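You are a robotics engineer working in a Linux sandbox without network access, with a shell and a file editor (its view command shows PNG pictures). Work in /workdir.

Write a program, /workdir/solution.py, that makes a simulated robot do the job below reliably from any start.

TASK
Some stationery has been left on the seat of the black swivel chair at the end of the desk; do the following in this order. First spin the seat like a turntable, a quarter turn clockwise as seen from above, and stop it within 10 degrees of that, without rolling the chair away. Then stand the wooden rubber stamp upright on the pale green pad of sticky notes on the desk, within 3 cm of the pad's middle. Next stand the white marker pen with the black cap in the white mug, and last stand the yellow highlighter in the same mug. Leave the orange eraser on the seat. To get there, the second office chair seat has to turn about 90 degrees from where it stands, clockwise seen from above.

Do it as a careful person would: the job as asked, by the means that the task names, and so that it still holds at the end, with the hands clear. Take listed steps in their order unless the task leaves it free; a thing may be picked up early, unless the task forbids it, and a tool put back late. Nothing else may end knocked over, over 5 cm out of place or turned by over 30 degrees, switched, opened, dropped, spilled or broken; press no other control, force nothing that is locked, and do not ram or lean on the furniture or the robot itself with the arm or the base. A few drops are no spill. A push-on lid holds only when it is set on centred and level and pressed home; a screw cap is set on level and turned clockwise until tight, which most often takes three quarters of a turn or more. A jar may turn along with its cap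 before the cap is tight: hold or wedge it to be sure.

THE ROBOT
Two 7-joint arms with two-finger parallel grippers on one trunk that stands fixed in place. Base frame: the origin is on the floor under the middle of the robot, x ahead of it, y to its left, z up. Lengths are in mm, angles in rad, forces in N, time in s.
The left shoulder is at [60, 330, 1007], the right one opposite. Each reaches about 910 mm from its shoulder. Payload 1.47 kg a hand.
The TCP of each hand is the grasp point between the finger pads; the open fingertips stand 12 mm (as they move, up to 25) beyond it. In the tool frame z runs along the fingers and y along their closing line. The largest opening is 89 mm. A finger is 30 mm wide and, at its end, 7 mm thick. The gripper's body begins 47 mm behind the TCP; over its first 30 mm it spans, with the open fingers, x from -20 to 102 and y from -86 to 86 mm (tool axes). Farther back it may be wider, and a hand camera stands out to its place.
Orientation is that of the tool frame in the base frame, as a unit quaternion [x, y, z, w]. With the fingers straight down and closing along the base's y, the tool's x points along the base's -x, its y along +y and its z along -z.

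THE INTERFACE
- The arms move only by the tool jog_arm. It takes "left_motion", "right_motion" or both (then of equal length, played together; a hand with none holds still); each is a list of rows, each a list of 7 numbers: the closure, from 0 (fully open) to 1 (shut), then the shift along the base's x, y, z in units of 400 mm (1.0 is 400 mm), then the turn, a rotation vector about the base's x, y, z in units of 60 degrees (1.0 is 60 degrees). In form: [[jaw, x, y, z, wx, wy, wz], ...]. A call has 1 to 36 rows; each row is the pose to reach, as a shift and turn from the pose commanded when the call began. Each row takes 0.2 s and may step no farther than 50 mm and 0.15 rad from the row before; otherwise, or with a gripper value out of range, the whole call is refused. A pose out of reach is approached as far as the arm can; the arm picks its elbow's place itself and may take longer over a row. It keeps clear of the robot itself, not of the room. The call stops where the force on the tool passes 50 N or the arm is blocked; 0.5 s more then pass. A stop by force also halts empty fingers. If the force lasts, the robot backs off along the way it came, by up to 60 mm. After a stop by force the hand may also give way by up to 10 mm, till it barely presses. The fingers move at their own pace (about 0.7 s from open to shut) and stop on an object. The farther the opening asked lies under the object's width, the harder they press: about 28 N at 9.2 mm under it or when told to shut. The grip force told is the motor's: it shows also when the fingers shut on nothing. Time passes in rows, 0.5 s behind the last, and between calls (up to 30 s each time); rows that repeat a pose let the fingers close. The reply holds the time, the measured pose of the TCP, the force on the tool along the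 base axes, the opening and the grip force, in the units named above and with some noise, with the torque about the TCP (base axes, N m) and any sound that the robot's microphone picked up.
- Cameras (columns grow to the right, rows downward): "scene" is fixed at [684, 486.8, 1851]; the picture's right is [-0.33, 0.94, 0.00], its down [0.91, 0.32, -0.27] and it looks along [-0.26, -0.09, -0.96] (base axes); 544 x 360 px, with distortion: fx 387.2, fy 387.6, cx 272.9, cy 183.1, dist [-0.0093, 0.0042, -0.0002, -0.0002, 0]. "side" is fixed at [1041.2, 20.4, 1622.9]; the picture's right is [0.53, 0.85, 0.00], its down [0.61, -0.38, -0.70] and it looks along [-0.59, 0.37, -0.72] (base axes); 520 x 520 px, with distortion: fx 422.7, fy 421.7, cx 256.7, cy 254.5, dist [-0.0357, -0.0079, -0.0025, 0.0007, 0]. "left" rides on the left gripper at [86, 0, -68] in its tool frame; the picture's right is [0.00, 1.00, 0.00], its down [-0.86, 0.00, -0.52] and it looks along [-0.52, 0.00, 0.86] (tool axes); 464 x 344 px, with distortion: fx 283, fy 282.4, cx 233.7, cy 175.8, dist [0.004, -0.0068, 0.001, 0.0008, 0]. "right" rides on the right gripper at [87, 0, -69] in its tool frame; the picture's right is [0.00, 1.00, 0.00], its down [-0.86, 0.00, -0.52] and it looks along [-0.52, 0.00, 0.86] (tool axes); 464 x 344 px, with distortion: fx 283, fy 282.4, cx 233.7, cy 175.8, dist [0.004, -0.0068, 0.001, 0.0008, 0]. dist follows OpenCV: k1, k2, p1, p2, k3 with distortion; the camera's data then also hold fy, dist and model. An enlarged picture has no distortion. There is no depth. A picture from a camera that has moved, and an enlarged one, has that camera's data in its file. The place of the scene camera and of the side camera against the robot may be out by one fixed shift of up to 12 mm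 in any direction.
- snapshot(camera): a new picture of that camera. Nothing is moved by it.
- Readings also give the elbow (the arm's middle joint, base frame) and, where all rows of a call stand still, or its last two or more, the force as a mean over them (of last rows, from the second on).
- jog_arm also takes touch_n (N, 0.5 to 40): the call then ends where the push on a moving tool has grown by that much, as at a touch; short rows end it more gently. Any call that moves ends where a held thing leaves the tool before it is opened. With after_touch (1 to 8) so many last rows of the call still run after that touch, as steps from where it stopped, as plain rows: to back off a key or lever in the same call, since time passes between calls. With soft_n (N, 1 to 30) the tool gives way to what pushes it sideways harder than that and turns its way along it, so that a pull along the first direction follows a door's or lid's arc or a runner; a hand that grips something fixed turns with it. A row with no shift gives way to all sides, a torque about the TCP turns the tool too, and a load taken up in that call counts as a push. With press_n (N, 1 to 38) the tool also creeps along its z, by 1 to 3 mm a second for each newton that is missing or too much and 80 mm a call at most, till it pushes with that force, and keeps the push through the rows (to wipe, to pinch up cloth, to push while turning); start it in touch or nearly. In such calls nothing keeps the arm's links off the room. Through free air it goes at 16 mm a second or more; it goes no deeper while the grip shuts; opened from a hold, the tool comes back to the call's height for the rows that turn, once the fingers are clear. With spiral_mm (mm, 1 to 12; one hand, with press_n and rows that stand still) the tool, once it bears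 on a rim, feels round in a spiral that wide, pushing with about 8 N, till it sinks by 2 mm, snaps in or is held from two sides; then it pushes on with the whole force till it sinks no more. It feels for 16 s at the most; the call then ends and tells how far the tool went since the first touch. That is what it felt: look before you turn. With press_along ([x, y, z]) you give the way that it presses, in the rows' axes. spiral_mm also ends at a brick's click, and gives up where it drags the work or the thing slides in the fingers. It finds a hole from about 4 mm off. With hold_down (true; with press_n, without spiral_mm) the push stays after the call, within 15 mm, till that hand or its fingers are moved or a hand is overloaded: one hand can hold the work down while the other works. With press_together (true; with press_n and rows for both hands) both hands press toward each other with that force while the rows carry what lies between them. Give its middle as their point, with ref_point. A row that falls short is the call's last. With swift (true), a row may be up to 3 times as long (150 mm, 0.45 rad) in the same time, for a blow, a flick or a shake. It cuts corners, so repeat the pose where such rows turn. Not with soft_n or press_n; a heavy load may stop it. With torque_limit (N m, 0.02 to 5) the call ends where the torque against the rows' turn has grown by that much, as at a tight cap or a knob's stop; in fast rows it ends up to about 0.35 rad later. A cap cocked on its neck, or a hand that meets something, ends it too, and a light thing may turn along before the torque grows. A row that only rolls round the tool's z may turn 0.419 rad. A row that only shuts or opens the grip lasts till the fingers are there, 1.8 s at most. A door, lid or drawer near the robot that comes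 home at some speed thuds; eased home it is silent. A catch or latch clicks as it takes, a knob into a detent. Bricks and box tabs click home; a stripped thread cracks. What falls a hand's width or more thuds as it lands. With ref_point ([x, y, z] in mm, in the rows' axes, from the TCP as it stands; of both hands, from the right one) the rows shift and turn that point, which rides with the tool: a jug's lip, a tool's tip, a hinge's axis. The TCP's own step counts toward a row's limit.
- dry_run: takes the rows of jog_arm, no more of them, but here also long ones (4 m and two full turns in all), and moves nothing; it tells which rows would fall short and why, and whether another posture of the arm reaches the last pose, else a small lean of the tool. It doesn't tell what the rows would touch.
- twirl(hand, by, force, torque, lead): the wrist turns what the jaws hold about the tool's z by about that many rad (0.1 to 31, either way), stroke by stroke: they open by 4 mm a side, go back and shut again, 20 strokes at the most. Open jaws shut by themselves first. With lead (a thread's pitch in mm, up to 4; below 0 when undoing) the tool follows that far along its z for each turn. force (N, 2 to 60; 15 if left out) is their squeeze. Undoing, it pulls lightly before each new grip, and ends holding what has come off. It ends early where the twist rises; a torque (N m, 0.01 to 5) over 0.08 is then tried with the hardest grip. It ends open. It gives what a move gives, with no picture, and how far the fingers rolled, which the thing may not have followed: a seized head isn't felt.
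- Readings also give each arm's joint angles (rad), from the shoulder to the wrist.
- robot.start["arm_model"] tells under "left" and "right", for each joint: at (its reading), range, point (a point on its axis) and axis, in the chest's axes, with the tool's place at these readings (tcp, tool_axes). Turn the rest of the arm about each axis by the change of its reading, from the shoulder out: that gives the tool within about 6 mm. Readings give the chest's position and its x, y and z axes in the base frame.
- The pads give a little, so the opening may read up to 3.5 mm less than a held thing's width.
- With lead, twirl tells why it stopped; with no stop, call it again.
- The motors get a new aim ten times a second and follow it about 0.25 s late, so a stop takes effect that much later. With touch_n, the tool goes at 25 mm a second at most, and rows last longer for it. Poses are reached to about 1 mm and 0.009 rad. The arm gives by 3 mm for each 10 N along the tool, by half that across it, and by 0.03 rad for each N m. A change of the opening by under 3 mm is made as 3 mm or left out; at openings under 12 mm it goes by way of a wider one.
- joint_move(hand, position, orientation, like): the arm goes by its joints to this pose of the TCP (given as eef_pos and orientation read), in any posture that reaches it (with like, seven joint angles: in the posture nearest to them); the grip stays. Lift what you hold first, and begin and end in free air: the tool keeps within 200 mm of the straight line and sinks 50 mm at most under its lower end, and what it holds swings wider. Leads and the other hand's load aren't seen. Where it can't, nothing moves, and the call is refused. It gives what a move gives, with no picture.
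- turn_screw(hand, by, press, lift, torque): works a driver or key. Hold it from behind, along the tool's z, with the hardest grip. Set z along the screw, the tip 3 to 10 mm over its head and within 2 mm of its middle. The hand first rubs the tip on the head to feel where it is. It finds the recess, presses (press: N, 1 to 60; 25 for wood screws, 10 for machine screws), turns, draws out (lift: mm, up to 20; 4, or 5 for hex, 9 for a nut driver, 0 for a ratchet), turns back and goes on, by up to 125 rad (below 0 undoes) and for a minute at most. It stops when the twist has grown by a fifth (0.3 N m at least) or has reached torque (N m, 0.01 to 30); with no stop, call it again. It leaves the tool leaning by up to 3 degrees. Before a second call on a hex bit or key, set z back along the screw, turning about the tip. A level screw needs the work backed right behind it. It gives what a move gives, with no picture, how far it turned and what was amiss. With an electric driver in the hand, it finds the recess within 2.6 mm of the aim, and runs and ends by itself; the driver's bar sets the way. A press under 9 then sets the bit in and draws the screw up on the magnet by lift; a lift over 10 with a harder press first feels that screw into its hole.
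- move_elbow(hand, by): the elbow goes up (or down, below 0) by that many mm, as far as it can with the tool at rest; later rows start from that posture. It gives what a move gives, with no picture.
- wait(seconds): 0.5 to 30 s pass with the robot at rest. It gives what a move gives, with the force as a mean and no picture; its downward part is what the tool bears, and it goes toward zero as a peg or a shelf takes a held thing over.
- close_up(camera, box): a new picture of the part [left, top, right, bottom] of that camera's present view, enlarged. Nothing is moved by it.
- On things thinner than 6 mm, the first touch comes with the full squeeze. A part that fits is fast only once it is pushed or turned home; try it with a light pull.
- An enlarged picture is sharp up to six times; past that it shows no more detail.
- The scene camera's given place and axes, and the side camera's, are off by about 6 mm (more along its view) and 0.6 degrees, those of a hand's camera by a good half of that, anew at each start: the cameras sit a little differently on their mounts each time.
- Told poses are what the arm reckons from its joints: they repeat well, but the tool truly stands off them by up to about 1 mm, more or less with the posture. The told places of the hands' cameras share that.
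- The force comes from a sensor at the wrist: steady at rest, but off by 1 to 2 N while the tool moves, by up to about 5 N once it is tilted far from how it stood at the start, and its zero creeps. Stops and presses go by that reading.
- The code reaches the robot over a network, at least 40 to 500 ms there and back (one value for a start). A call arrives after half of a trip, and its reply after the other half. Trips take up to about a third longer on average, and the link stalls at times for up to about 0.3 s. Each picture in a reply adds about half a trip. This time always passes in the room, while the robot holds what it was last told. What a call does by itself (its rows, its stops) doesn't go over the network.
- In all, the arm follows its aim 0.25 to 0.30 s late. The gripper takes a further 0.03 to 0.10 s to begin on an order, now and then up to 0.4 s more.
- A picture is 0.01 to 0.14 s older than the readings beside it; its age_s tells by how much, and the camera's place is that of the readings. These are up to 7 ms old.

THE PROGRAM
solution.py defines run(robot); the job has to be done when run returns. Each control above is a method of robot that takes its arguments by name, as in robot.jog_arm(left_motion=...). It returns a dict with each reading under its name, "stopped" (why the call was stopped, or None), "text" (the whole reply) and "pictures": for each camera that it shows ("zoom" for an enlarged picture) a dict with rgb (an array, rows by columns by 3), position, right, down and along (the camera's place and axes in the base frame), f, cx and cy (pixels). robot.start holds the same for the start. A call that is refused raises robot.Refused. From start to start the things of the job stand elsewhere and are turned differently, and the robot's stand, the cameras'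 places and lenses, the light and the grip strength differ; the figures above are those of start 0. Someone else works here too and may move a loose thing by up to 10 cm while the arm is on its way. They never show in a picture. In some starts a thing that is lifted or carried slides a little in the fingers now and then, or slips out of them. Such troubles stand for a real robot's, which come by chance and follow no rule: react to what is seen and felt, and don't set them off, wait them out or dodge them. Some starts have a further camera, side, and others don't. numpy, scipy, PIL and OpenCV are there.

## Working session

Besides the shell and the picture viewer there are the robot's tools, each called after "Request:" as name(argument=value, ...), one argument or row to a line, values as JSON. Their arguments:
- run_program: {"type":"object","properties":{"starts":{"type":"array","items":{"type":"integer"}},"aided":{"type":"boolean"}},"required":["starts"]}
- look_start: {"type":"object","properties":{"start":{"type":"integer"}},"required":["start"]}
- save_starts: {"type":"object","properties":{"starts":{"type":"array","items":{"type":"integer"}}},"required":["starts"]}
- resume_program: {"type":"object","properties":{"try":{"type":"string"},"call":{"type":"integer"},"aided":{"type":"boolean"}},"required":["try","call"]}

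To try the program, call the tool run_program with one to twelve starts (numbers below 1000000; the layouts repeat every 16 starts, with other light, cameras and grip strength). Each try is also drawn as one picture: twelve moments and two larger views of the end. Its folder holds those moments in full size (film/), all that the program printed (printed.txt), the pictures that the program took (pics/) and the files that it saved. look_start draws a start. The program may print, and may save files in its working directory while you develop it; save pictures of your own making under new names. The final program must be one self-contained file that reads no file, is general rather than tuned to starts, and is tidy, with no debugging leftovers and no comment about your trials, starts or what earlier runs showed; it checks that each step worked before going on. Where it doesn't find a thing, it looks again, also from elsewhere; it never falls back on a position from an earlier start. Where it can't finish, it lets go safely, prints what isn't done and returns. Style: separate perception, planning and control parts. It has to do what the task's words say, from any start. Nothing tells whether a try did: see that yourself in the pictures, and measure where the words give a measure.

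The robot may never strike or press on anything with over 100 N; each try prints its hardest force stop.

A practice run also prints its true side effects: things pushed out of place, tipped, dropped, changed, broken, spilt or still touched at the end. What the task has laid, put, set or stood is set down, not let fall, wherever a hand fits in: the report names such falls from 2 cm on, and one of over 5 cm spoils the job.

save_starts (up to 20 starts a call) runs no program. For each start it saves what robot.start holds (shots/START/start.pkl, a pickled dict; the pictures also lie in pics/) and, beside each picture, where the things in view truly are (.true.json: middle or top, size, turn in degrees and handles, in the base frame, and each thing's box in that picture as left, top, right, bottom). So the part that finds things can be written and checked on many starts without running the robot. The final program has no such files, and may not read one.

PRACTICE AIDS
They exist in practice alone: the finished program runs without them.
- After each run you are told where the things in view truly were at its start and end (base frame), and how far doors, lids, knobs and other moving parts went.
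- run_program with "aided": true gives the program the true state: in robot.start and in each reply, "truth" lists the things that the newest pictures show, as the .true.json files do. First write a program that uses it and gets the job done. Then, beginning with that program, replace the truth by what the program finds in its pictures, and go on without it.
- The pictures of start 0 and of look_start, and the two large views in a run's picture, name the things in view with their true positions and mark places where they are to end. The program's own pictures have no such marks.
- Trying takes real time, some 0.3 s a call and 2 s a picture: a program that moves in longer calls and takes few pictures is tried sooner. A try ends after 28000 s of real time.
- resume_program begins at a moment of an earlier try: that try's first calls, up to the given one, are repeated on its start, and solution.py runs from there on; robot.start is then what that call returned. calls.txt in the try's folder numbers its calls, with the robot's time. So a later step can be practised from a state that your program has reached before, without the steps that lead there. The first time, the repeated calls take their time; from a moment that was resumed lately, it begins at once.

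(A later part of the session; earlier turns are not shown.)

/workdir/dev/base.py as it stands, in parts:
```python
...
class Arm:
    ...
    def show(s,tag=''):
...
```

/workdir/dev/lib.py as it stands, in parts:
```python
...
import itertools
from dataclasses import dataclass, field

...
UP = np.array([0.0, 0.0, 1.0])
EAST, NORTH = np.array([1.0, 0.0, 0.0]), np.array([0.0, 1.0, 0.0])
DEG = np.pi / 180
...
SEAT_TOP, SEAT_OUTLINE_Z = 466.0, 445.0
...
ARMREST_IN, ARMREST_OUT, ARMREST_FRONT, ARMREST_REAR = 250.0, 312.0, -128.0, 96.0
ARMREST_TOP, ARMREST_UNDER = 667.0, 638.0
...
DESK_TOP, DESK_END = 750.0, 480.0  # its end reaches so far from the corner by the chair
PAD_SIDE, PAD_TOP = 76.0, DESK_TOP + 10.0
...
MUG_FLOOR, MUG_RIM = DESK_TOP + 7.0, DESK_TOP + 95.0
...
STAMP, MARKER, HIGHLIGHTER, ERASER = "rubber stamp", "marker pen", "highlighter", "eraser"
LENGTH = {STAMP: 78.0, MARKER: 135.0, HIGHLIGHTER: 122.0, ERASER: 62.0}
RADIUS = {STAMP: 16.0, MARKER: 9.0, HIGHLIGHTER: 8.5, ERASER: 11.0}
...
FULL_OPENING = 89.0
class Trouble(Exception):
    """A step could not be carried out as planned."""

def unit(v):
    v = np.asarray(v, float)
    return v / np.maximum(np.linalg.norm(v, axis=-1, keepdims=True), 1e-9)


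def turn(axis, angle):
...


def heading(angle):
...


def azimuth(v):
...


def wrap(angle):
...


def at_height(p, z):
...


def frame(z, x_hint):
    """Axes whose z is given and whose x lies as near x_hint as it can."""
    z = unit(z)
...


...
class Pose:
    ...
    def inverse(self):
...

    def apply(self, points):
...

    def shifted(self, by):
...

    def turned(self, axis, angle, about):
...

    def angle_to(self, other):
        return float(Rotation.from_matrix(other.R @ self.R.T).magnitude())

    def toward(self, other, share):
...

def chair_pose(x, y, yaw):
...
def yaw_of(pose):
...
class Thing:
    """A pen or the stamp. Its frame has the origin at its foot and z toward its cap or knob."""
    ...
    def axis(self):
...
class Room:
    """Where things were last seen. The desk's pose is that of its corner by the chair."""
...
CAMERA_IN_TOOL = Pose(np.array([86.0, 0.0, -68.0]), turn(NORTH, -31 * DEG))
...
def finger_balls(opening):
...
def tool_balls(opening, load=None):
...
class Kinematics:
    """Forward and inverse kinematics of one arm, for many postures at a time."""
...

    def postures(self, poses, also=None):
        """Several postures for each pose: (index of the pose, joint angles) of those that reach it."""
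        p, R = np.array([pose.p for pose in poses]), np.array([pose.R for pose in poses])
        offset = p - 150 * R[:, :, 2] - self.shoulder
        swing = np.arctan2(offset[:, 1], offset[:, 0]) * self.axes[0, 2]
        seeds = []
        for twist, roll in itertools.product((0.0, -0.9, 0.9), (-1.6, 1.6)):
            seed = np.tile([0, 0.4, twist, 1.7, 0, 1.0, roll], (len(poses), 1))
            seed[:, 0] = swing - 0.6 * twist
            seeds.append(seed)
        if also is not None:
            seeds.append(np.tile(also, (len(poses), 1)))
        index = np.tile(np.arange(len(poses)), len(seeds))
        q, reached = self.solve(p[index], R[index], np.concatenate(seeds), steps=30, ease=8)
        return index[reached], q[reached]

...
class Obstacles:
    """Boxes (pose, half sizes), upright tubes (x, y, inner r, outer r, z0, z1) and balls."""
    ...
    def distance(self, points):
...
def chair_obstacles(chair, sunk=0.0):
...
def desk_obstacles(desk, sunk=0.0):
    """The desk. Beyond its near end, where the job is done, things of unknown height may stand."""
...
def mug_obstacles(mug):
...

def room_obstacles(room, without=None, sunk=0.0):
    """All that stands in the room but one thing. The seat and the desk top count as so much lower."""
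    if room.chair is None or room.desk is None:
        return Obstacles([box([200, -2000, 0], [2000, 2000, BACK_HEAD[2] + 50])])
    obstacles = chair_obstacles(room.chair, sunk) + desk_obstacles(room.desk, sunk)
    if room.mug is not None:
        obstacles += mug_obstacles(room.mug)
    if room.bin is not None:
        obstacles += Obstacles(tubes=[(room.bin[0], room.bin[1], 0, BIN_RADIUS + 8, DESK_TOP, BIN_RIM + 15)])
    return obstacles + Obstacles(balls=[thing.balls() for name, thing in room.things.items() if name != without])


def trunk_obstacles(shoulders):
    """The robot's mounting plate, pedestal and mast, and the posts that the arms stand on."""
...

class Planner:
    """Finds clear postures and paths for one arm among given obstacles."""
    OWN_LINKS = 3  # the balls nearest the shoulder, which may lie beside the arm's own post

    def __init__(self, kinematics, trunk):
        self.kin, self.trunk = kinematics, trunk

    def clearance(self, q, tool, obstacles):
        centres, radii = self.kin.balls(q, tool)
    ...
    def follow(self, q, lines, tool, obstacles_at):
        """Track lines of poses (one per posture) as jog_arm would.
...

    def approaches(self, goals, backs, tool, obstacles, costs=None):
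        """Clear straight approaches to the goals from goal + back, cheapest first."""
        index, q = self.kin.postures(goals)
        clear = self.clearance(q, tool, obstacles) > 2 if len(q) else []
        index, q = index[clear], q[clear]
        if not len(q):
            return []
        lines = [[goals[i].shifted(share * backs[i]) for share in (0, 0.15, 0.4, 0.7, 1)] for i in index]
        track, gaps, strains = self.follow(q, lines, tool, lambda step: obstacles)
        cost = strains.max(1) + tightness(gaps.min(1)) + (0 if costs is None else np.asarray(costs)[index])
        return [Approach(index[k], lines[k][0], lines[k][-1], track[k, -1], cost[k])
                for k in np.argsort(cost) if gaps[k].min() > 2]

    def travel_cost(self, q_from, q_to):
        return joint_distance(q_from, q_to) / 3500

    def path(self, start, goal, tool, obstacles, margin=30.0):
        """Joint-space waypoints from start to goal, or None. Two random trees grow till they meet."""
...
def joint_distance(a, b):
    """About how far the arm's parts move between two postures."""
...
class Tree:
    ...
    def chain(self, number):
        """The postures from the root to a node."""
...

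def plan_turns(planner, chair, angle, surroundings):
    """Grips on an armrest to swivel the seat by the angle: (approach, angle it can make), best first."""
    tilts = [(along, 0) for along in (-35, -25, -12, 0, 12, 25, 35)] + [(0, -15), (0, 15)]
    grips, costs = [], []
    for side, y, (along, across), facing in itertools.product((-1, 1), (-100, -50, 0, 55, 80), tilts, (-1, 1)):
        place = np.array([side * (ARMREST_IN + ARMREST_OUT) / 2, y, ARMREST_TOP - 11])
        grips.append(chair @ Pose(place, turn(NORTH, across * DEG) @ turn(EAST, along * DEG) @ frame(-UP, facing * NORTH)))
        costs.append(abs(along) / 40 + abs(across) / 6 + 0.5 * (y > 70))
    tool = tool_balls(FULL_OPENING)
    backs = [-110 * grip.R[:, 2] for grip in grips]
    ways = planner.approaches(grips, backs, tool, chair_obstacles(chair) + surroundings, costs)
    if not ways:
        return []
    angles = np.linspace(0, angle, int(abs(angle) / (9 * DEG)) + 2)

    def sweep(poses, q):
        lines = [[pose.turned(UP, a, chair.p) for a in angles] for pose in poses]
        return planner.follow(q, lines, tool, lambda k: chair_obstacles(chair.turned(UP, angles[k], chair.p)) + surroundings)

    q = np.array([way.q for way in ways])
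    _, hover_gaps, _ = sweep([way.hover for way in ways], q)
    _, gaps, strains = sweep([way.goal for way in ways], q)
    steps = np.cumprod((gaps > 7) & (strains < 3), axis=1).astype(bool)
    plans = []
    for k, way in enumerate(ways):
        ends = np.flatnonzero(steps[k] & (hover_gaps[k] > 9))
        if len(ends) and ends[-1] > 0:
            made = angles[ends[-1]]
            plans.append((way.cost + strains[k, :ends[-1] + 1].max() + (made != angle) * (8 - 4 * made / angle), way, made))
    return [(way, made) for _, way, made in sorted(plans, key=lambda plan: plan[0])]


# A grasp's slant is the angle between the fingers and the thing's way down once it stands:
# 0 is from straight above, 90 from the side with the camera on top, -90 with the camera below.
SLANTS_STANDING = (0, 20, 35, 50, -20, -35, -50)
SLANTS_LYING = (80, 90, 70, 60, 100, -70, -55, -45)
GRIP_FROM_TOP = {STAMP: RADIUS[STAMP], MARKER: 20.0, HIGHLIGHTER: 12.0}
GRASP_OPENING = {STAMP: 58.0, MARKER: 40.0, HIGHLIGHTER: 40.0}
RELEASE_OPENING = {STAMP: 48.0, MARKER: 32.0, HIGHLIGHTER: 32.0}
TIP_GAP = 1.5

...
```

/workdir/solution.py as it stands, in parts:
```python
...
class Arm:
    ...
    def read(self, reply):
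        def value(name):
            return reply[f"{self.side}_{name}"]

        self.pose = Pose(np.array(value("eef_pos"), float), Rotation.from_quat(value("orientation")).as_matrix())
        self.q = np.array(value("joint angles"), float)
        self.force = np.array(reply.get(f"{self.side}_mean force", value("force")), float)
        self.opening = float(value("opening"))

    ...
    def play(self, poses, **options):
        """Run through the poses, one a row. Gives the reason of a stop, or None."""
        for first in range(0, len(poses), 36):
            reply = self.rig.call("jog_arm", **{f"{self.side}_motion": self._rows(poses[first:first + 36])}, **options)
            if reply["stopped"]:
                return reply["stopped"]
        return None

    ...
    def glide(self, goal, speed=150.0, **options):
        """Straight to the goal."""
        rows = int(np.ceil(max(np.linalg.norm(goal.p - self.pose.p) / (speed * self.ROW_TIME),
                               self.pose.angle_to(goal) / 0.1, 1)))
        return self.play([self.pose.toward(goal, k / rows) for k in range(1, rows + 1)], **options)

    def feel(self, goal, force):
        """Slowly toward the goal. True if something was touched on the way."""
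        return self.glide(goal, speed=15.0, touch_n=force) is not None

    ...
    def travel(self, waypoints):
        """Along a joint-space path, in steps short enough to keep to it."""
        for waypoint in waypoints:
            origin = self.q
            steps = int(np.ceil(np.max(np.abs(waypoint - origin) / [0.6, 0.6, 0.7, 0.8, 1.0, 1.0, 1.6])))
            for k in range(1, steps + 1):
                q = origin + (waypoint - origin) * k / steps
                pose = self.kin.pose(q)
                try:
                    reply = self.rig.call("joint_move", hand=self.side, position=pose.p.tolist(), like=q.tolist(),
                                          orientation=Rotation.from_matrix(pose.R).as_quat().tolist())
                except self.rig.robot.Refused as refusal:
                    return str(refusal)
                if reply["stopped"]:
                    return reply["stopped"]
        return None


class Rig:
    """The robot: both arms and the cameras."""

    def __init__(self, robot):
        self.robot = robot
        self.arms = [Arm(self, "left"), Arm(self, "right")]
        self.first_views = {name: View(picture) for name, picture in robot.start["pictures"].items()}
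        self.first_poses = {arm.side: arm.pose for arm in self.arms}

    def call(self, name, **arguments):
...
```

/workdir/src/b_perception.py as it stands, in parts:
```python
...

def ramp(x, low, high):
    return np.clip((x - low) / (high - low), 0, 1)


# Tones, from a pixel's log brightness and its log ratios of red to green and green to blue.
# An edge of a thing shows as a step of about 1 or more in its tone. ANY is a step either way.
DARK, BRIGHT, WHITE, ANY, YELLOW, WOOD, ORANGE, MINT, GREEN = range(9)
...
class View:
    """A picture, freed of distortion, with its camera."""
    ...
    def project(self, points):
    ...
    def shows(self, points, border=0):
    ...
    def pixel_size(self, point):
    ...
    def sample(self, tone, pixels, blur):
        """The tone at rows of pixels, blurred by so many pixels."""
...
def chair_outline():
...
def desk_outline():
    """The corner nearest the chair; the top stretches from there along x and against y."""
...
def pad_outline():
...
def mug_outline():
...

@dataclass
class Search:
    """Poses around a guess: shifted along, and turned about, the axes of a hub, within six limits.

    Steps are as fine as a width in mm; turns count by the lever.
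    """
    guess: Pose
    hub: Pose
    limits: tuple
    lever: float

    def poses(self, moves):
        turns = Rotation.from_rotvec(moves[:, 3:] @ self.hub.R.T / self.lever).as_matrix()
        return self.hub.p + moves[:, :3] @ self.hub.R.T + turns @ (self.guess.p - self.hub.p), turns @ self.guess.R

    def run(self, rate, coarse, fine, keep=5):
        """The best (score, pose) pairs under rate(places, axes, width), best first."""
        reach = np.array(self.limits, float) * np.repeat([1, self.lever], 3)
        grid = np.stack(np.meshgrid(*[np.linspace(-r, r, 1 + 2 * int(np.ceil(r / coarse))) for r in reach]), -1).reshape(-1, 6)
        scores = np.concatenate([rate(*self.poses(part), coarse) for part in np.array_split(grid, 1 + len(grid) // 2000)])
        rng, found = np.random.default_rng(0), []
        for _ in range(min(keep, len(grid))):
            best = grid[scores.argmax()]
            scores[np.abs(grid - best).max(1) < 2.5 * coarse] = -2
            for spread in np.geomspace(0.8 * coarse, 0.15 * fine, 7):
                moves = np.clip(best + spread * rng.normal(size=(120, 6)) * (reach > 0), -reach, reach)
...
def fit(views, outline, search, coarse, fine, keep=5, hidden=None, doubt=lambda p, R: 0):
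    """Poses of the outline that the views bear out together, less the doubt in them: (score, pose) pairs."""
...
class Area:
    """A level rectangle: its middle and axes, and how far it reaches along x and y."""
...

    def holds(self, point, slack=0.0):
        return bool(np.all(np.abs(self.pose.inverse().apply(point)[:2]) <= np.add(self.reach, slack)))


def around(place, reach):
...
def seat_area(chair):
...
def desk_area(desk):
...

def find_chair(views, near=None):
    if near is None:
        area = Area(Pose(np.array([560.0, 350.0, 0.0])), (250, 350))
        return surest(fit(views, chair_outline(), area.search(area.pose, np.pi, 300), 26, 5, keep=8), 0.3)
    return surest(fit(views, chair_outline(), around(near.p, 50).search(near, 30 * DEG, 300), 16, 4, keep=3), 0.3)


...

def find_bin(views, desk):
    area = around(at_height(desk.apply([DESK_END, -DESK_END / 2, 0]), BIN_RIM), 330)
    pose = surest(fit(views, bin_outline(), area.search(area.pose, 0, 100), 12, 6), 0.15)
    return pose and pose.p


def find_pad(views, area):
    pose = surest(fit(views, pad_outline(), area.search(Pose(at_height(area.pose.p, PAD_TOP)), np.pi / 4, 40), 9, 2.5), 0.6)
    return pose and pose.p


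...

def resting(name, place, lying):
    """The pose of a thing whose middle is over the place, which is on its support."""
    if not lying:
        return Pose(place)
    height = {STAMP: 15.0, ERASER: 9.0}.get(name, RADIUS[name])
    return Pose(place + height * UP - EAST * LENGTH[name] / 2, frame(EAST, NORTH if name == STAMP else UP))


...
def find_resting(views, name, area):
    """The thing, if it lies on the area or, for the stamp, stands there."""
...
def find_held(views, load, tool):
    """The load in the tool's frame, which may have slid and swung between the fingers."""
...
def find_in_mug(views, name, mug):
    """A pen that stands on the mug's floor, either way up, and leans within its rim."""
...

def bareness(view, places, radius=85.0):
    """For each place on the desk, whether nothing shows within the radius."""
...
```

View /workdir/my/m_mug.png

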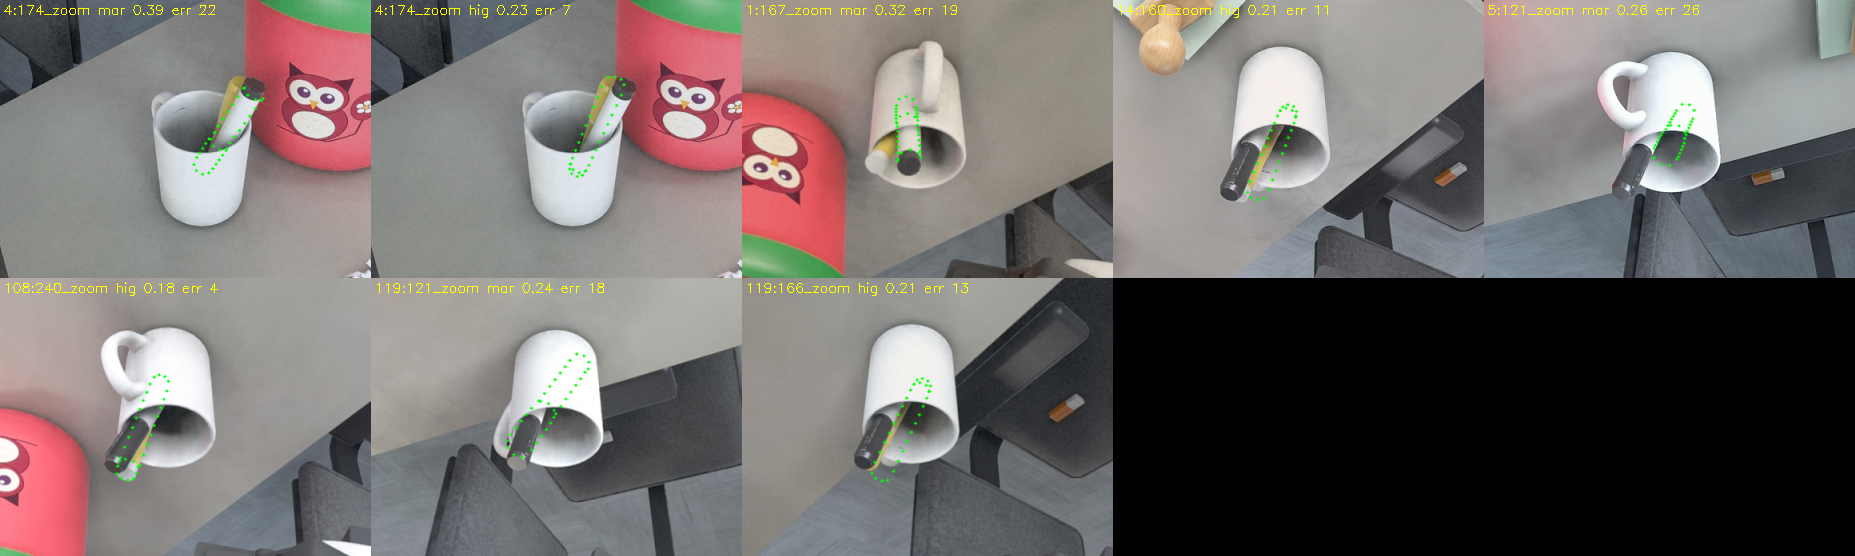

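View /workdir/my/m_chair.png

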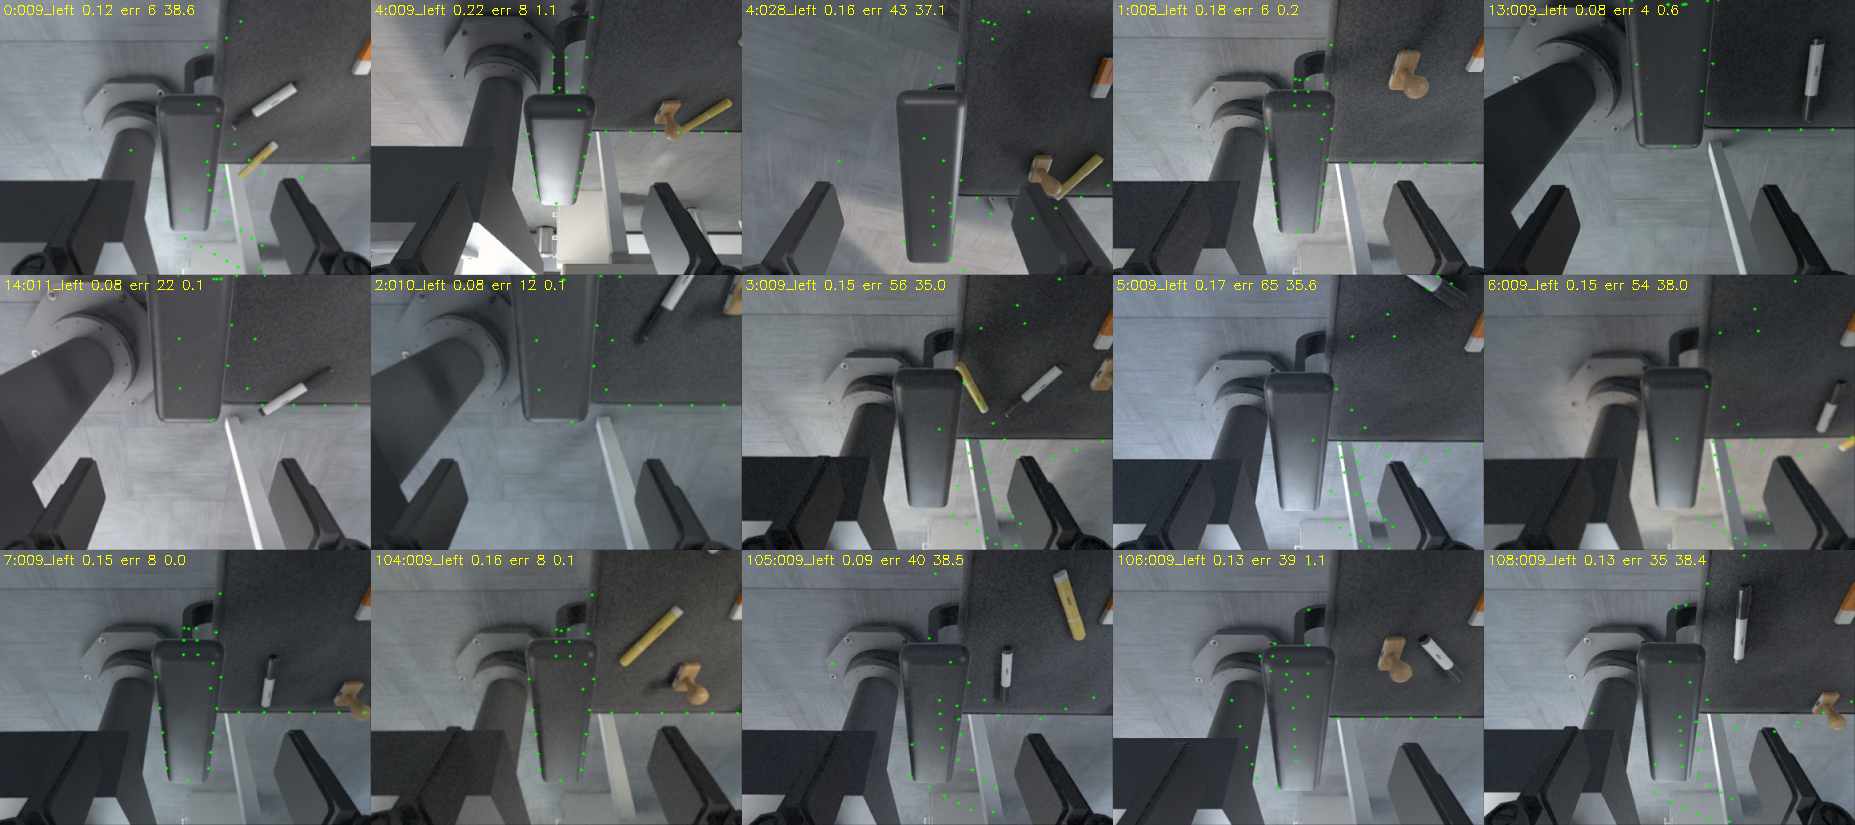

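```bash
cd /workdir && python3 - <<'E'
s=open('src/c_planning.py').read()
# approaches carry their choice
a=s.index('@dataclass\nclass Approach'); b=s.index('class Planner:')
s=s[:a]+'''@dataclass
class Approach:
    """A straight way in: from the hover pose, where the arm has the posture q, to the goal."""
    goal: Pose
    hover: Pose
    q: np.ndarray
    cost: float
    choice: object = None

    def short_of_goal(self, distance):
        return self.goal.shifted(distance * unit(self.hover.p - self.goal.p))


def tightness(gap):
    return (np.maximum(0, 14 - gap) / 5) ** 2


def shunning(ways, failures):
    """The ways, cheapest first, with those put back that resemble a tool pose which failed."""
    for way, pose in itertools.product(ways, failures):
        way.cost += 4 * np.exp(-(way.goal.distance_to(pose) / 20) ** 2 - (way.goal.angle_to(pose) / 0.5) ** 2)
    return sorted(ways, key=lambda way: way.cost)


'''+s[b:]
a=s.index('    def approaches(self'); b=s.index('    def travel_cost')
s=s[:a]+'''    def approaches(self, candidates, tool, obstacles):
        """Of the candidates (goal, shift to its hover pose, cost, choice), the clear ones, cheapest first."""
        if not candidates:
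            return []
        goals, backs, costs, choices = zip(*candidates)
        index, q = self.kin.postures(goals)
        clear = self.clearance(q, tool, obstacles) > 2 if len(q) else []
        index, q = index[clear], q[clear]
        if not len(q):
            return []
        lines = [[goals[i].shifted(share * backs[i]) for share in (0, 0.15, 0.4, 0.7, 1)] for i in index]
        track, gaps, strains = self.follow(q, lines, tool, lambda step: obstacles)
        cost = strains.max(1) + tightness(gaps.min(1)) + np.array(costs)[index]
        return [Approach(lines[k][0], lines[k][-1], track[k, -1], cost[k], choices[index[k]])
                for k in np.argsort(cost) if gaps[k].min() > 2]

'''+s[b:]
s=s.replace('''    def travel_cost(self, q_from, q_to):
        return joint_distance(q_from, q_to) / 3500

''','')
s=s.replace("    def postures(self, poses, also=None):","    def postures(self, poses):").replace('''        if also is not None:
            seeds.append(np.tile(also, (len(poses), 1)))
''','')
a=s.index('def plan_turns')
s=s[:a]+'''def plan_turns(planner, chair, angle, surroundings):
    """Grips on an armrest to swivel the seat, best first. Each one's choice is how much of the angle it makes."""
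    tilts = [(along, 0) for along in (-35, -25, -12, 0, 12, 25, 35)] + [(0, -15), (0, 15)]
    candidates = []
    for side, y, (along, across), facing in itertools.product((-1, 1), (-100, -50, 0, 55, 80), tilts, (-1, 1)):
        place = np.array([side * (ARMREST_IN + ARMREST_OUT) / 2, y, ARMREST_TOP - 11])
        grip = chair @ Pose(place, turn(NORTH, across * DEG) @ turn(EAST, along * DEG) @ frame(-UP, facing * NORTH))
        candidates.append((grip, -110 * grip.R[:, 2], abs(along) / 40 + abs(across) / 6 + 0.5 * (y > 70), None))
    tool = tool_balls(FULL_OPENING)
    ways = planner.approaches(candidates, tool, chair_obstacles(chair) + surroundings)
    if not ways:
        return []
    angles = np.linspace(0, angle, int(abs(angle) / (9 * DEG)) + 2)

    def sweep(poses):
        lines = [[pose.turned(UP, a, chair.p) for a in angles] for pose in poses]
        return planner.follow(np.array([way.q for way in ways]), lines, tool,
                              lambda k: chair_obstacles(chair.turned(UP, angles[k], chair.p)) + surroundings)

    _, hover_gaps, _ = sweep([way.hover for way in ways])
    _, gaps, strains = sweep([way.goal for way in ways])
    can_leave = np.cumprod((gaps > 7) & (strains < 3), axis=1) * (hover_gaps > 9)
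    for way, steps, strain in zip(ways, can_leave, strains):
        last = np.flatnonzero(steps).max(initial=0)
        way.choice = angles[last]
        way.cost += strain[:last + 1].max() + (last < len(angles) - 1) * (8 - 4 * angles[last] / angle)
    return sorted((way for way in ways if way.choice), key=lambda way: way.cost)


# A grasp's slant is the angle between the fingers and the thing's way down once it stands:
# 0 is from straight above, 90 from the side with the camera on top, -90 with the camera below.
SLANTS_STANDING = (0, 20, 35, 50, -20, -35, -50)
SLANTS_LYING = (80, 90, 70, 60, 100, -70, -55, -45)
GRIP_FROM_TOP = {STAMP: RADIUS[STAMP], MARKER: 18.0, HIGHLIGHTER: 12.0}
GRASP_OPENING = {STAMP: 60.0, MARKER: 42.0, HIGHLIGHTER: 42.0}
RELEASE_OPENING = {STAMP: 50.0, MARKER: 32.0, HIGHLIGHTER: 30.0}
TIP_GAP = 1.5
SUNK = 12.0  # the planner's allowance for fingers and loads that come down to a support on purpose


def lowest_finger(R, opening):
    """Height of the fingers' lowest point over the TCP."""
    balls = finger_balls(opening)
    return float((balls[:, :3] @ R[2] - balls[:, 3]).min())


@dataclass
class Grasp:
    """How to take a thing: by which end, at what slant, and how the fingers' closing line lies."""
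    by_foot: bool
    slant: float
    closing: float
    roll: float = 0.0

    def pose(self, thing):
        up = -thing.axis if self.by_foot else thing.axis
        point = thing.middle + up * (LENGTH[thing.name] / 2 - GRIP_FROM_TOP[thing.name])
        if thing.upright:
            up, y = UP, heading(self.closing)
        else:
            y = turn(up, self.roll) @ unit(np.cross(up, UP)) * np.sign(self.slant)
            up, y = turn(UP, self.closing) @ up, turn(UP, self.closing) @ y
        across, slant = np.cross(up, y), self.slant * DEG
        R = np.column_stack([np.sin(slant) * up + np.cos(slant) * across, y, np.sin(slant) * across - np.cos(slant) * up])
        if thing.upright:
            return Pose(point - 5 * R[:, 2], R)
        lowest = min(lowest_finger(R, 2 * RADIUS[thing.name]), lowest_finger(R, GRASP_OPENING[thing.name]))
        depth = (thing.support + TIP_GAP - lowest - point[2]) / -R[2, 2]
        return Pose(point - depth * R[:, 2], R)

    def load(self, thing):
        """The thing in the tool frame once the fingers have centred it."""
        settled = thing.pose if thing.upright else thing.pose.turned(UP, self.closing, self.pose(thing).p)
        return Thing(thing.name, self.pose(thing).inverse() @ settled)


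def plan_grasps(planner, room, name, slant=None):
    """Ways to take the thing, at any slant or the given one; their choices are Grasps."""
    thing = room.things[name]
    if thing.upright:
        grasps = [Grasp(False, each, closing * DEG) for each in SLANTS_STANDING for closing in range(0, 360, 20)]
        costs = [abs(grasp.slant - 20) / 50 for grasp in grasps]
    else:
        leans = ((0, 0), (12, 0), (-12, 0), (0, 18), (0, -18), (12, 18), (-12, 18), (12, -18), (-12, -18))
        grasps = [Grasp(by_foot, each, yaw * DEG, roll * DEG) for by_foot in (False, True)[:1 + (name != STAMP)]
                  for each in SLANTS_LYING for roll, yaw in leans]
        costs = [abs(abs(grasp.slant) - 85) / 15 + 2 * (grasp.slant < 0) + 0.2 * grasp.by_foot
                 + 12 * abs(grasp.roll) + 8 * abs(grasp.closing) for grasp in grasps]
    candidates = []
    for grasp, cost in zip(grasps, costs):
        if slant in (None, grasp.slant):
            goal = grasp.pose(thing)
            candidates.append((goal, 120 * unit(UP - goal.R[:, 2]), cost, grasp))
    return planner.approaches(candidates, tool_balls(GRASP_OPENING[name]), room_obstacles(room, {name}, SUNK))


def standing_frame(load):
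    """In the tool frame: origin at the end that goes down, z up along the thing, x away from the hand."""
    up, foot = load.axis, load.pose.p
    if load.name != STAMP and np.linalg.norm(foot) < np.linalg.norm(foot + up * LENGTH[load.name]):
        up, foot = -up, foot + up * LENGTH[load.name]
    return Pose(foot, frame(up, np.cross(up, NORTH) * (1 if up[0] >= -0.05 else -1)))


def lying_frame(load):
    """In the tool frame: origin under the pen's middle, z up toward the hand, x along the pen."""
    axes = frame(np.cross(load.axis, np.cross(load.axis, UP)), load.axis)
    return Pose(load.middle - RADIUS[load.name] * axes[:, 2], axes)


def plan_standing(planner, room, load):
    """Ways to stand the stamp on the pad, or a pen in the mug, leaning away from the hand and past the other pen."""
    in_mug = {name: thing.balls() for name, thing in room.things.items() if thing.support == MUG_FLOOR}
    if load.name == STAMP:
        middle, lean, rise, offsets, in_mug = room.pad, 0.0, 120.0, [np.zeros(3)], {}
    else:
        middle, lean, rise, offsets = room.mug, 10 * DEG, 150.0, [2 * EAST]
        offsets += [18 * heading(angle * DEG) for angle in (100, 140, 180, 220, 260) if in_mug]
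    tool, from_foot = tool_balls(RELEASE_OPENING[load.name], load), standing_frame(load).inverse()
    other_pen, candidates = Obstacles(balls=in_mug.values()), []
    for swing, offset in itertools.product((0, -15, 15, -30, 30, -50, 50, -75, 75), offsets):
        facing = turn(UP, azimuth(middle - planner.kin.shoulder) + swing * DEG)
        goal = Pose(middle + facing @ offset, facing @ turn(NORTH, lean)) @ from_foot
        back = rise * UP - 0.6 * facing @ offset
        swept = goal.apply(tool[:, :3]) + np.linspace(0, 1, 5)[:, None, None] * back
        crowding = tightness((other_pen.distance(swept) - tool[:, 3]).min())
        candidates.append((goal, back, (swing / 45) ** 2 + crowding, len(candidates)))
    return planner.approaches(candidates, tool, room_obstacles(room, in_mug, SUNK))


def plan_laying(planner, room, load, patches, shoulders):
    """Ways to leave the load on one of the desk's bare patches, best where both arms reach it."""
    def cost(patch):
        reach = max(np.linalg.norm((patch.p - shoulder)[:2]) for shoulder in shoulders)
        crowding = sum(max(0, 170 - np.linalg.norm((patch.p - place)[:2])) for place in (room.pad, room.mug))
        return max(0, reach - 560) / 25 + crowding / 40

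    from_base = (standing_frame if load.name == STAMP else lying_frame)(load).inverse()
    candidates = [(patch.turned(UP, about, patch.p) @ from_base, 120 * UP, cost(patch), None)
                  for patch in sorted(patches, key=cost)[:60] for about in (0, np.pi)]
    return planner.approaches(candidates, tool_balls(GRASP_OPENING[load.name], load), room_obstacles(room, (), SUNK))


def plan_move(planners, room, name, failures):
    """(planner, slant, direct): who takes the thing and how, and whether that hand can also stand it in its place."""
    best, best_cost = None, np.inf
    for planner in planners:
        slants = set()
        for way in shunning(plan_grasps(planner, room, name), failures):
            if way.cost < best_cost and way.choice.slant not in slants:
                slants.add(way.choice.slant)
                standing = plan_standing(planner, room, way.choice.load(room.things[name]))
                cost = way.cost + (standing[0].cost if standing else 100)
                if cost < best_cost:
                    best, best_cost = (planner, way.choice.slant, bool(standing)), cost
    return best


def plan_views(planner, target, bearing, slope, distance, tool, obstacles):
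    """Postures whose hand camera looks at the target along about that bearing and downward slope."""
    poses, costs = [], []
    for swing, tip, scale, roll in itertools.product((0, -25, 25, -55, 55), (0, -16, 16), (1, 1.3, 0.82), (0, 180)):
        level = heading(bearing + swing * DEG)
        along, sideways = np.cos(slope + tip * DEG) * level - np.sin(slope + tip * DEG) * UP, np.cross(level, UP)
        R = turn(along, roll * DEG) @ np.column_stack([np.cross(sideways, along), sideways, along])
        poses.append(Pose(target - scale * distance * along, R @ turn(NORTH, -2 * DEG)) @ CAMERA_IN_TOOL.inverse())
        sight = obstacles.distance(target - np.linspace(100, scale * distance, 12)[:, None] * along).min()
        costs.append((swing / 30) ** 2 + (tip / 16) ** 2 + 15 * (scale - 1) ** 2 + 5 * ramp(sight, 40, 0))
    index, q = planner.kin.postures(poses)
    if not len(q):
        return []
    gap = planner.clearance(q, tool, obstacles)
    cost = np.array(costs)[index] + planner.kin.strain(q) + np.maximum(0, 70 - gap) / 20
    return [Approach(poses[index[k]], poses[index[k]], q[k], cost[k]) for k in np.argsort(cost) if gap[k] > 35]


def plan_parking(planner, tool, obstacles):
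    """High up on the arm's own side."""
    shoulder = planner.kin.shoulder
    candidates = [(Pose(shoulder + [x, np.sign(shoulder[1]) * y, 240], frame(-UP, heading(angle * DEG))), np.zeros(3), cost, None)
                  for x, y, cost in ((270, 230, 0), (340, 80, 2)) for angle in range(0, 360, 60)]
    return planner.approaches(candidates, tool, obstacles)
'''
s=s.replace('''def room_obstacles(room, without=None, sunk=0.0):
    """All that stands in the room but one thing. The seat''','''def room_obstacles(room, without=(), sunk=0.0):
    """All that stands in the room but the named things. The seat''').replace("if name != without])","if name not in without])")
open('src/c_planning.py','w').write(s)

s=open('src/a_common.py').read()
s=s.replace('''    def angle_to(self, other):''','''    def distance_to(self, other):
        return float(np.linalg.norm(other.p - self.p))

    def angle_to(self, other):''')
s=s.replace('''def unit(v):''','''def ramp(x, low, high):
    return np.clip((x - low) / (high - low), 0, 1)


def unit(v):''')
s+='''
    def place_of(self, name):
        """Where a thing is to be stood."""
        return self.pad if name == STAMP else self.mug

    def shift_place(self, name, place):
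        """Set where the thing's pad or mug is; what stands there goes along."""
        for thing in self.things.values():
            if thing.support == place[2]:
                thing.pose = thing.pose.shifted(place - self.place_of(name))
        setattr(self, "pad" if name == STAMP else "mug", place)
'''
open('src/a_common.py','w').write(s)

s=open('src/b_perception.py').read()
s=s.replace('''def ramp(x, low, high):
    return np.clip((x - low) / (high - low), 0, 1)


''','')
a=s.index('def find_pad'); b=s.index('def resting')
s=s[:a]+'''def find_place(views, name, area, expected=None):
    """The middle of the pad's top (for the stamp) or of the mug's floor. Where expected, less of it need show."""
    def doubt(p, R):
        return 0 if expected is None else -0.15 * ramp(np.linalg.norm((p - expected)[:, :2], axis=1), 26, 16)

    if name == STAMP:
        search = area.search(Pose(at_height(area.pose.p, PAD_TOP)), np.pi / 4, 40)
        pose = surest(fit(views, pad_outline(), search, 9, 2.5, doubt=doubt), 0.6)
        return pose and pose.p
    search = area.search(Pose(at_height(area.pose.p, DESK_TOP)), 0, 40)
    pose = surest(fit(views, mug_outline(), search, 4, 1.5, keep=10, doubt=doubt), 0.46)
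    return pose and at_height(pose.p, MUG_FLOOR)


'''+s[b:]
a=s.index('def bareness')
s=s[:a]+'''def find_bare_patches(view, area):
    """Poses of strips on the desk, a pen long, where nothing shows: no thing and no edge."""
    steps = [np.arange(-reach, reach, 20.0) for reach in area.reach]
    patches = [area.pose @ Pose(np.array([x, y, 0]), R) for R in [turn(UP, angle * DEG) for angle in range(0, 180, 30)]
               for x, y in itertools.product(*steps)]
    strip = np.array([[x, y, 0] for x in np.linspace(-80, 80, 33) for y in np.linspace(-40, 40, 17)])
    points = np.array([patch.apply(strip) for patch in patches])
    pixels = view.project(points)
    rough = sum(np.abs(view.sample(tone, pixels, 1.0) - view.sample(tone, pixels, 4.0)) for tone in (ANY, YELLOW)).max(1)
    level = np.abs(view.sample(ANY, pixels, 4.0).mean(1) - np.median(view.sample(ANY, pixels, 4.0)))
    inside = area.holds(points).all(1) & view.shows(points).all(1)
    return list(itertools.compress(patches, inside & (rough < 0.25) & (level < 1.0)))
'''
s=s.replace('''    def holds(self, point, slack=0.0):
        return bool(np.all(np.abs(self.pose.inverse().apply(point)[:2]) <= np.add(self.reach, slack)))''','''    def holds(self, points, slack=0.0):
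        return np.all(np.abs(self.pose.inverse().apply(points)[..., :2]) <= np.add(self.reach, slack), -1)''')
open('src/b_perception.py','w').write(s)
E
cat > src/d_control.py <<'E'


# ======================================================================================
# Control
# ======================================================================================

class Arm:
    """One arm: its latest readings and its ways of moving. A move that goes wrong raises Trouble."""
    ROW_TIME = 0.2

    def __init__(self, rig, side):
        self.rig, self.side = rig, side
        self.kin = Kinematics(rig.robot.start, side)
        self.closure = 0.0
        self.load = None  # the Thing in the fingers, with its pose in the tool frame
        self.parked = False
        self.read(rig.robot.start)

    def read(self, reply):
        def value(name):
            return reply[f"{self.side}_{name}"]

        self.pose = Pose(np.array(value("eef_pos"), float), Rotation.from_quat(value("orientation")).as_matrix())
        self.q = np.array(value("joint angles"), float)
        self.force = np.array(value("force"), float)
        self.opening = float(value("opening"))

    def tool(self):
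        return tool_balls(self.opening, self.load)

    def as_obstacle(self, shift=np.zeros(3)):
        centres, radii = self.kin.balls(self.q, self.tool())
        balls = np.column_stack([centres[0] + shift, radii + 20])
        return Obstacles(balls=[balls[radii > least] for least in (0, 30, 55)])

    def is_near(self, way):
        return (self.pose.distance_to(way.hover) < 45 and self.pose.angle_to(way.hover) < 22 * DEG
                and joint_distance(self.q, way.q) < 600)

    def _move(self, name, **arguments):
        """One call. True if it ended at a touch that was asked for."""
        stopped = self.rig.call(name, **arguments)["stopped"]
        if self.load and self.opening < 6:
            lost, self.load = self.load, None
            raise Trouble(f"the {lost.name} slipped out of the fingers")
        if stopped and "touch_n" not in arguments:
            raise Trouble(f"the {self.side} arm was stopped: {stopped}")
        return bool(stopped)

    def play(self, poses, **options):
        """Run through the poses, one a row."""
        for first in range(0, len(poses), 36):
            rows = [[self.closure, *((pose.p - self.pose.p) / 400).tolist(),
                     *(Rotation.from_matrix(pose.R @ self.pose.R.T).as_rotvec() / (60 * DEG)).tolist()]
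                    for pose in poses[first:first + 36]]
            if self._move("jog_arm", **{f"{self.side}_motion": rows}, **options):
                return True
        if self.pose.distance_to(poses[-1]) > 10:
            raise Trouble(f"the {self.side} arm fell short")
        return False

    def glide(self, goal, speed=90.0, **options):
        """Straight to the goal."""
        rows = int(np.ceil(max(self.pose.distance_to(goal) / (speed * self.ROW_TIME), self.pose.angle_to(goal) / 0.08, 1)))
        return self.play([self.pose.toward(goal, k / rows) for k in range(1, rows + 1)], **options)

    def feel(self, goal, force):
        """Slowly toward the goal. True if something was touched on the way."""
        return self.glide(goal, speed=15.0, touch_n=force)

    def set_jaws(self, opening):
        closure = 1 - opening / FULL_OPENING
        if closure != self.closure:
            self.closure = closure
            self.play([self.pose])

    def let_go(self, opening):
        self.load = None
        self.set_jaws(opening)

    def travel(self, waypoints):
        """Along a joint-space path, in steps short enough to keep to it. False if the robot won't follow it."""
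        self.parked = False
        for waypoint in waypoints:
            origin = self.q
            steps = int(np.ceil(np.max(np.abs(waypoint - origin) / [0.6, 0.6, 0.7, 0.8, 1.0, 1.0, 1.6])))
            for k in range(1, steps + 1):
                q = origin + (waypoint - origin) * k / steps
                pose = self.kin.pose(q)
                try:
                    self._move("joint_move", hand=self.side, position=pose.p.tolist(), like=q.tolist(),
                               orientation=Rotation.from_matrix(pose.R).as_quat().tolist())
                except self.rig.robot.Refused:
                    return False
                if joint_distance(self.q, q) > 300:
                    return False
        return True


class Rig:
    """The robot: both arms and the cameras."""

    def __init__(self, robot):
        self.robot = robot
        self.arms = [Arm(self, "left"), Arm(self, "right")]
        self.first_views = {arm: View(robot.start["pictures"][arm.side]) for arm in self.arms}
        self.first_poses = {arm: arm.pose for arm in self.arms}

    def call(self, name, **arguments):
        reply = getattr(self.robot, name)(**arguments)
        for arm in self.arms:
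            arm.read(reply)
        return reply

    def other(self, arm):
        return self.arms[1 - self.arms.index(arm)]

    def nearest(self, place):
        return min(self.arms, key=lambda arm: np.linalg.norm(place - arm.kin.shoulder))

    def snapshot(self, arm):
        return View(self.robot.snapshot(camera=arm.side)["pictures"][arm.side])

    def close_up(self, arm, centre, reach):
        """An enlarged picture of what lies within reach of the centre, or the whole one if that is out of view."""
        first = self.first_views[arm]
        centre = (self.first_poses[arm] @ arm.pose.inverse()).apply(centre)
        if not first.shows(centre):
            return self.snapshot(arm)
        half = np.clip(reach / first.pixel_size(centre), first.size / 12, first.size / 2)
        middle = np.clip(first.project(centre), half, first.size - half)
        corners = np.concatenate([np.ceil(middle - half), np.floor(middle + half)]).astype(int)
        return View(self.robot.close_up(camera=arm.side, box=corners.tolist())["pictures"]["zoom"])


class Pilot:
    """Takes the arms through the room on clear paths. An idle arm is parked before the other one travels."""

    def __init__(self, rig, room):
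        self.rig, self.room = rig, room
        trunk = trunk_obstacles([arm.kin.shoulder for arm in rig.arms])
        self.planners = {arm: Planner(arm.kin, trunk) for arm in rig.arms}

    def obstacles(self, arm):
        return room_obstacles(self.room) + self.rig.other(arm).as_obstacle()

    def _reach(self, arm, ways):
        planner, obstacles = self.planners[arm], self.obstacles(arm)
        ways = [way for way in ways[:60] if planner.clearance(way.q, arm.tool(), obstacles)[0] > 0]
        for way in sorted(ways, key=lambda way: way.cost + joint_distance(arm.q, way.q) / 3000)[:6]:
            path = planner.path(arm.q, way.q, arm.tool(), obstacles)
            if path and arm.travel(path):
                return way
        raise Trouble(f"the {arm.side} arm found no clear way")

    def park(self, arm):
        if not arm.parked and not arm.load:
            self._reach(arm, plan_parking(self.planners[arm], arm.tool(), self.obstacles(arm)))
            arm.parked = True

    def go(self, arm, ways):
        """To the hover pose of the cheapest way that can be reached; gives that way."""
        if not ways:
            raise Trouble(f"the {arm.side} arm has no room for it")
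        self.park(self.rig.other(arm))
        return self._reach(arm, ways)

    def outlooks(self, arm, target, distance, sides, bearing=None):
        """Take the hand's camera to one side of the target after another, and yield at each.

        The sides are (swing from the bearing, downward slope) in degrees.
        """
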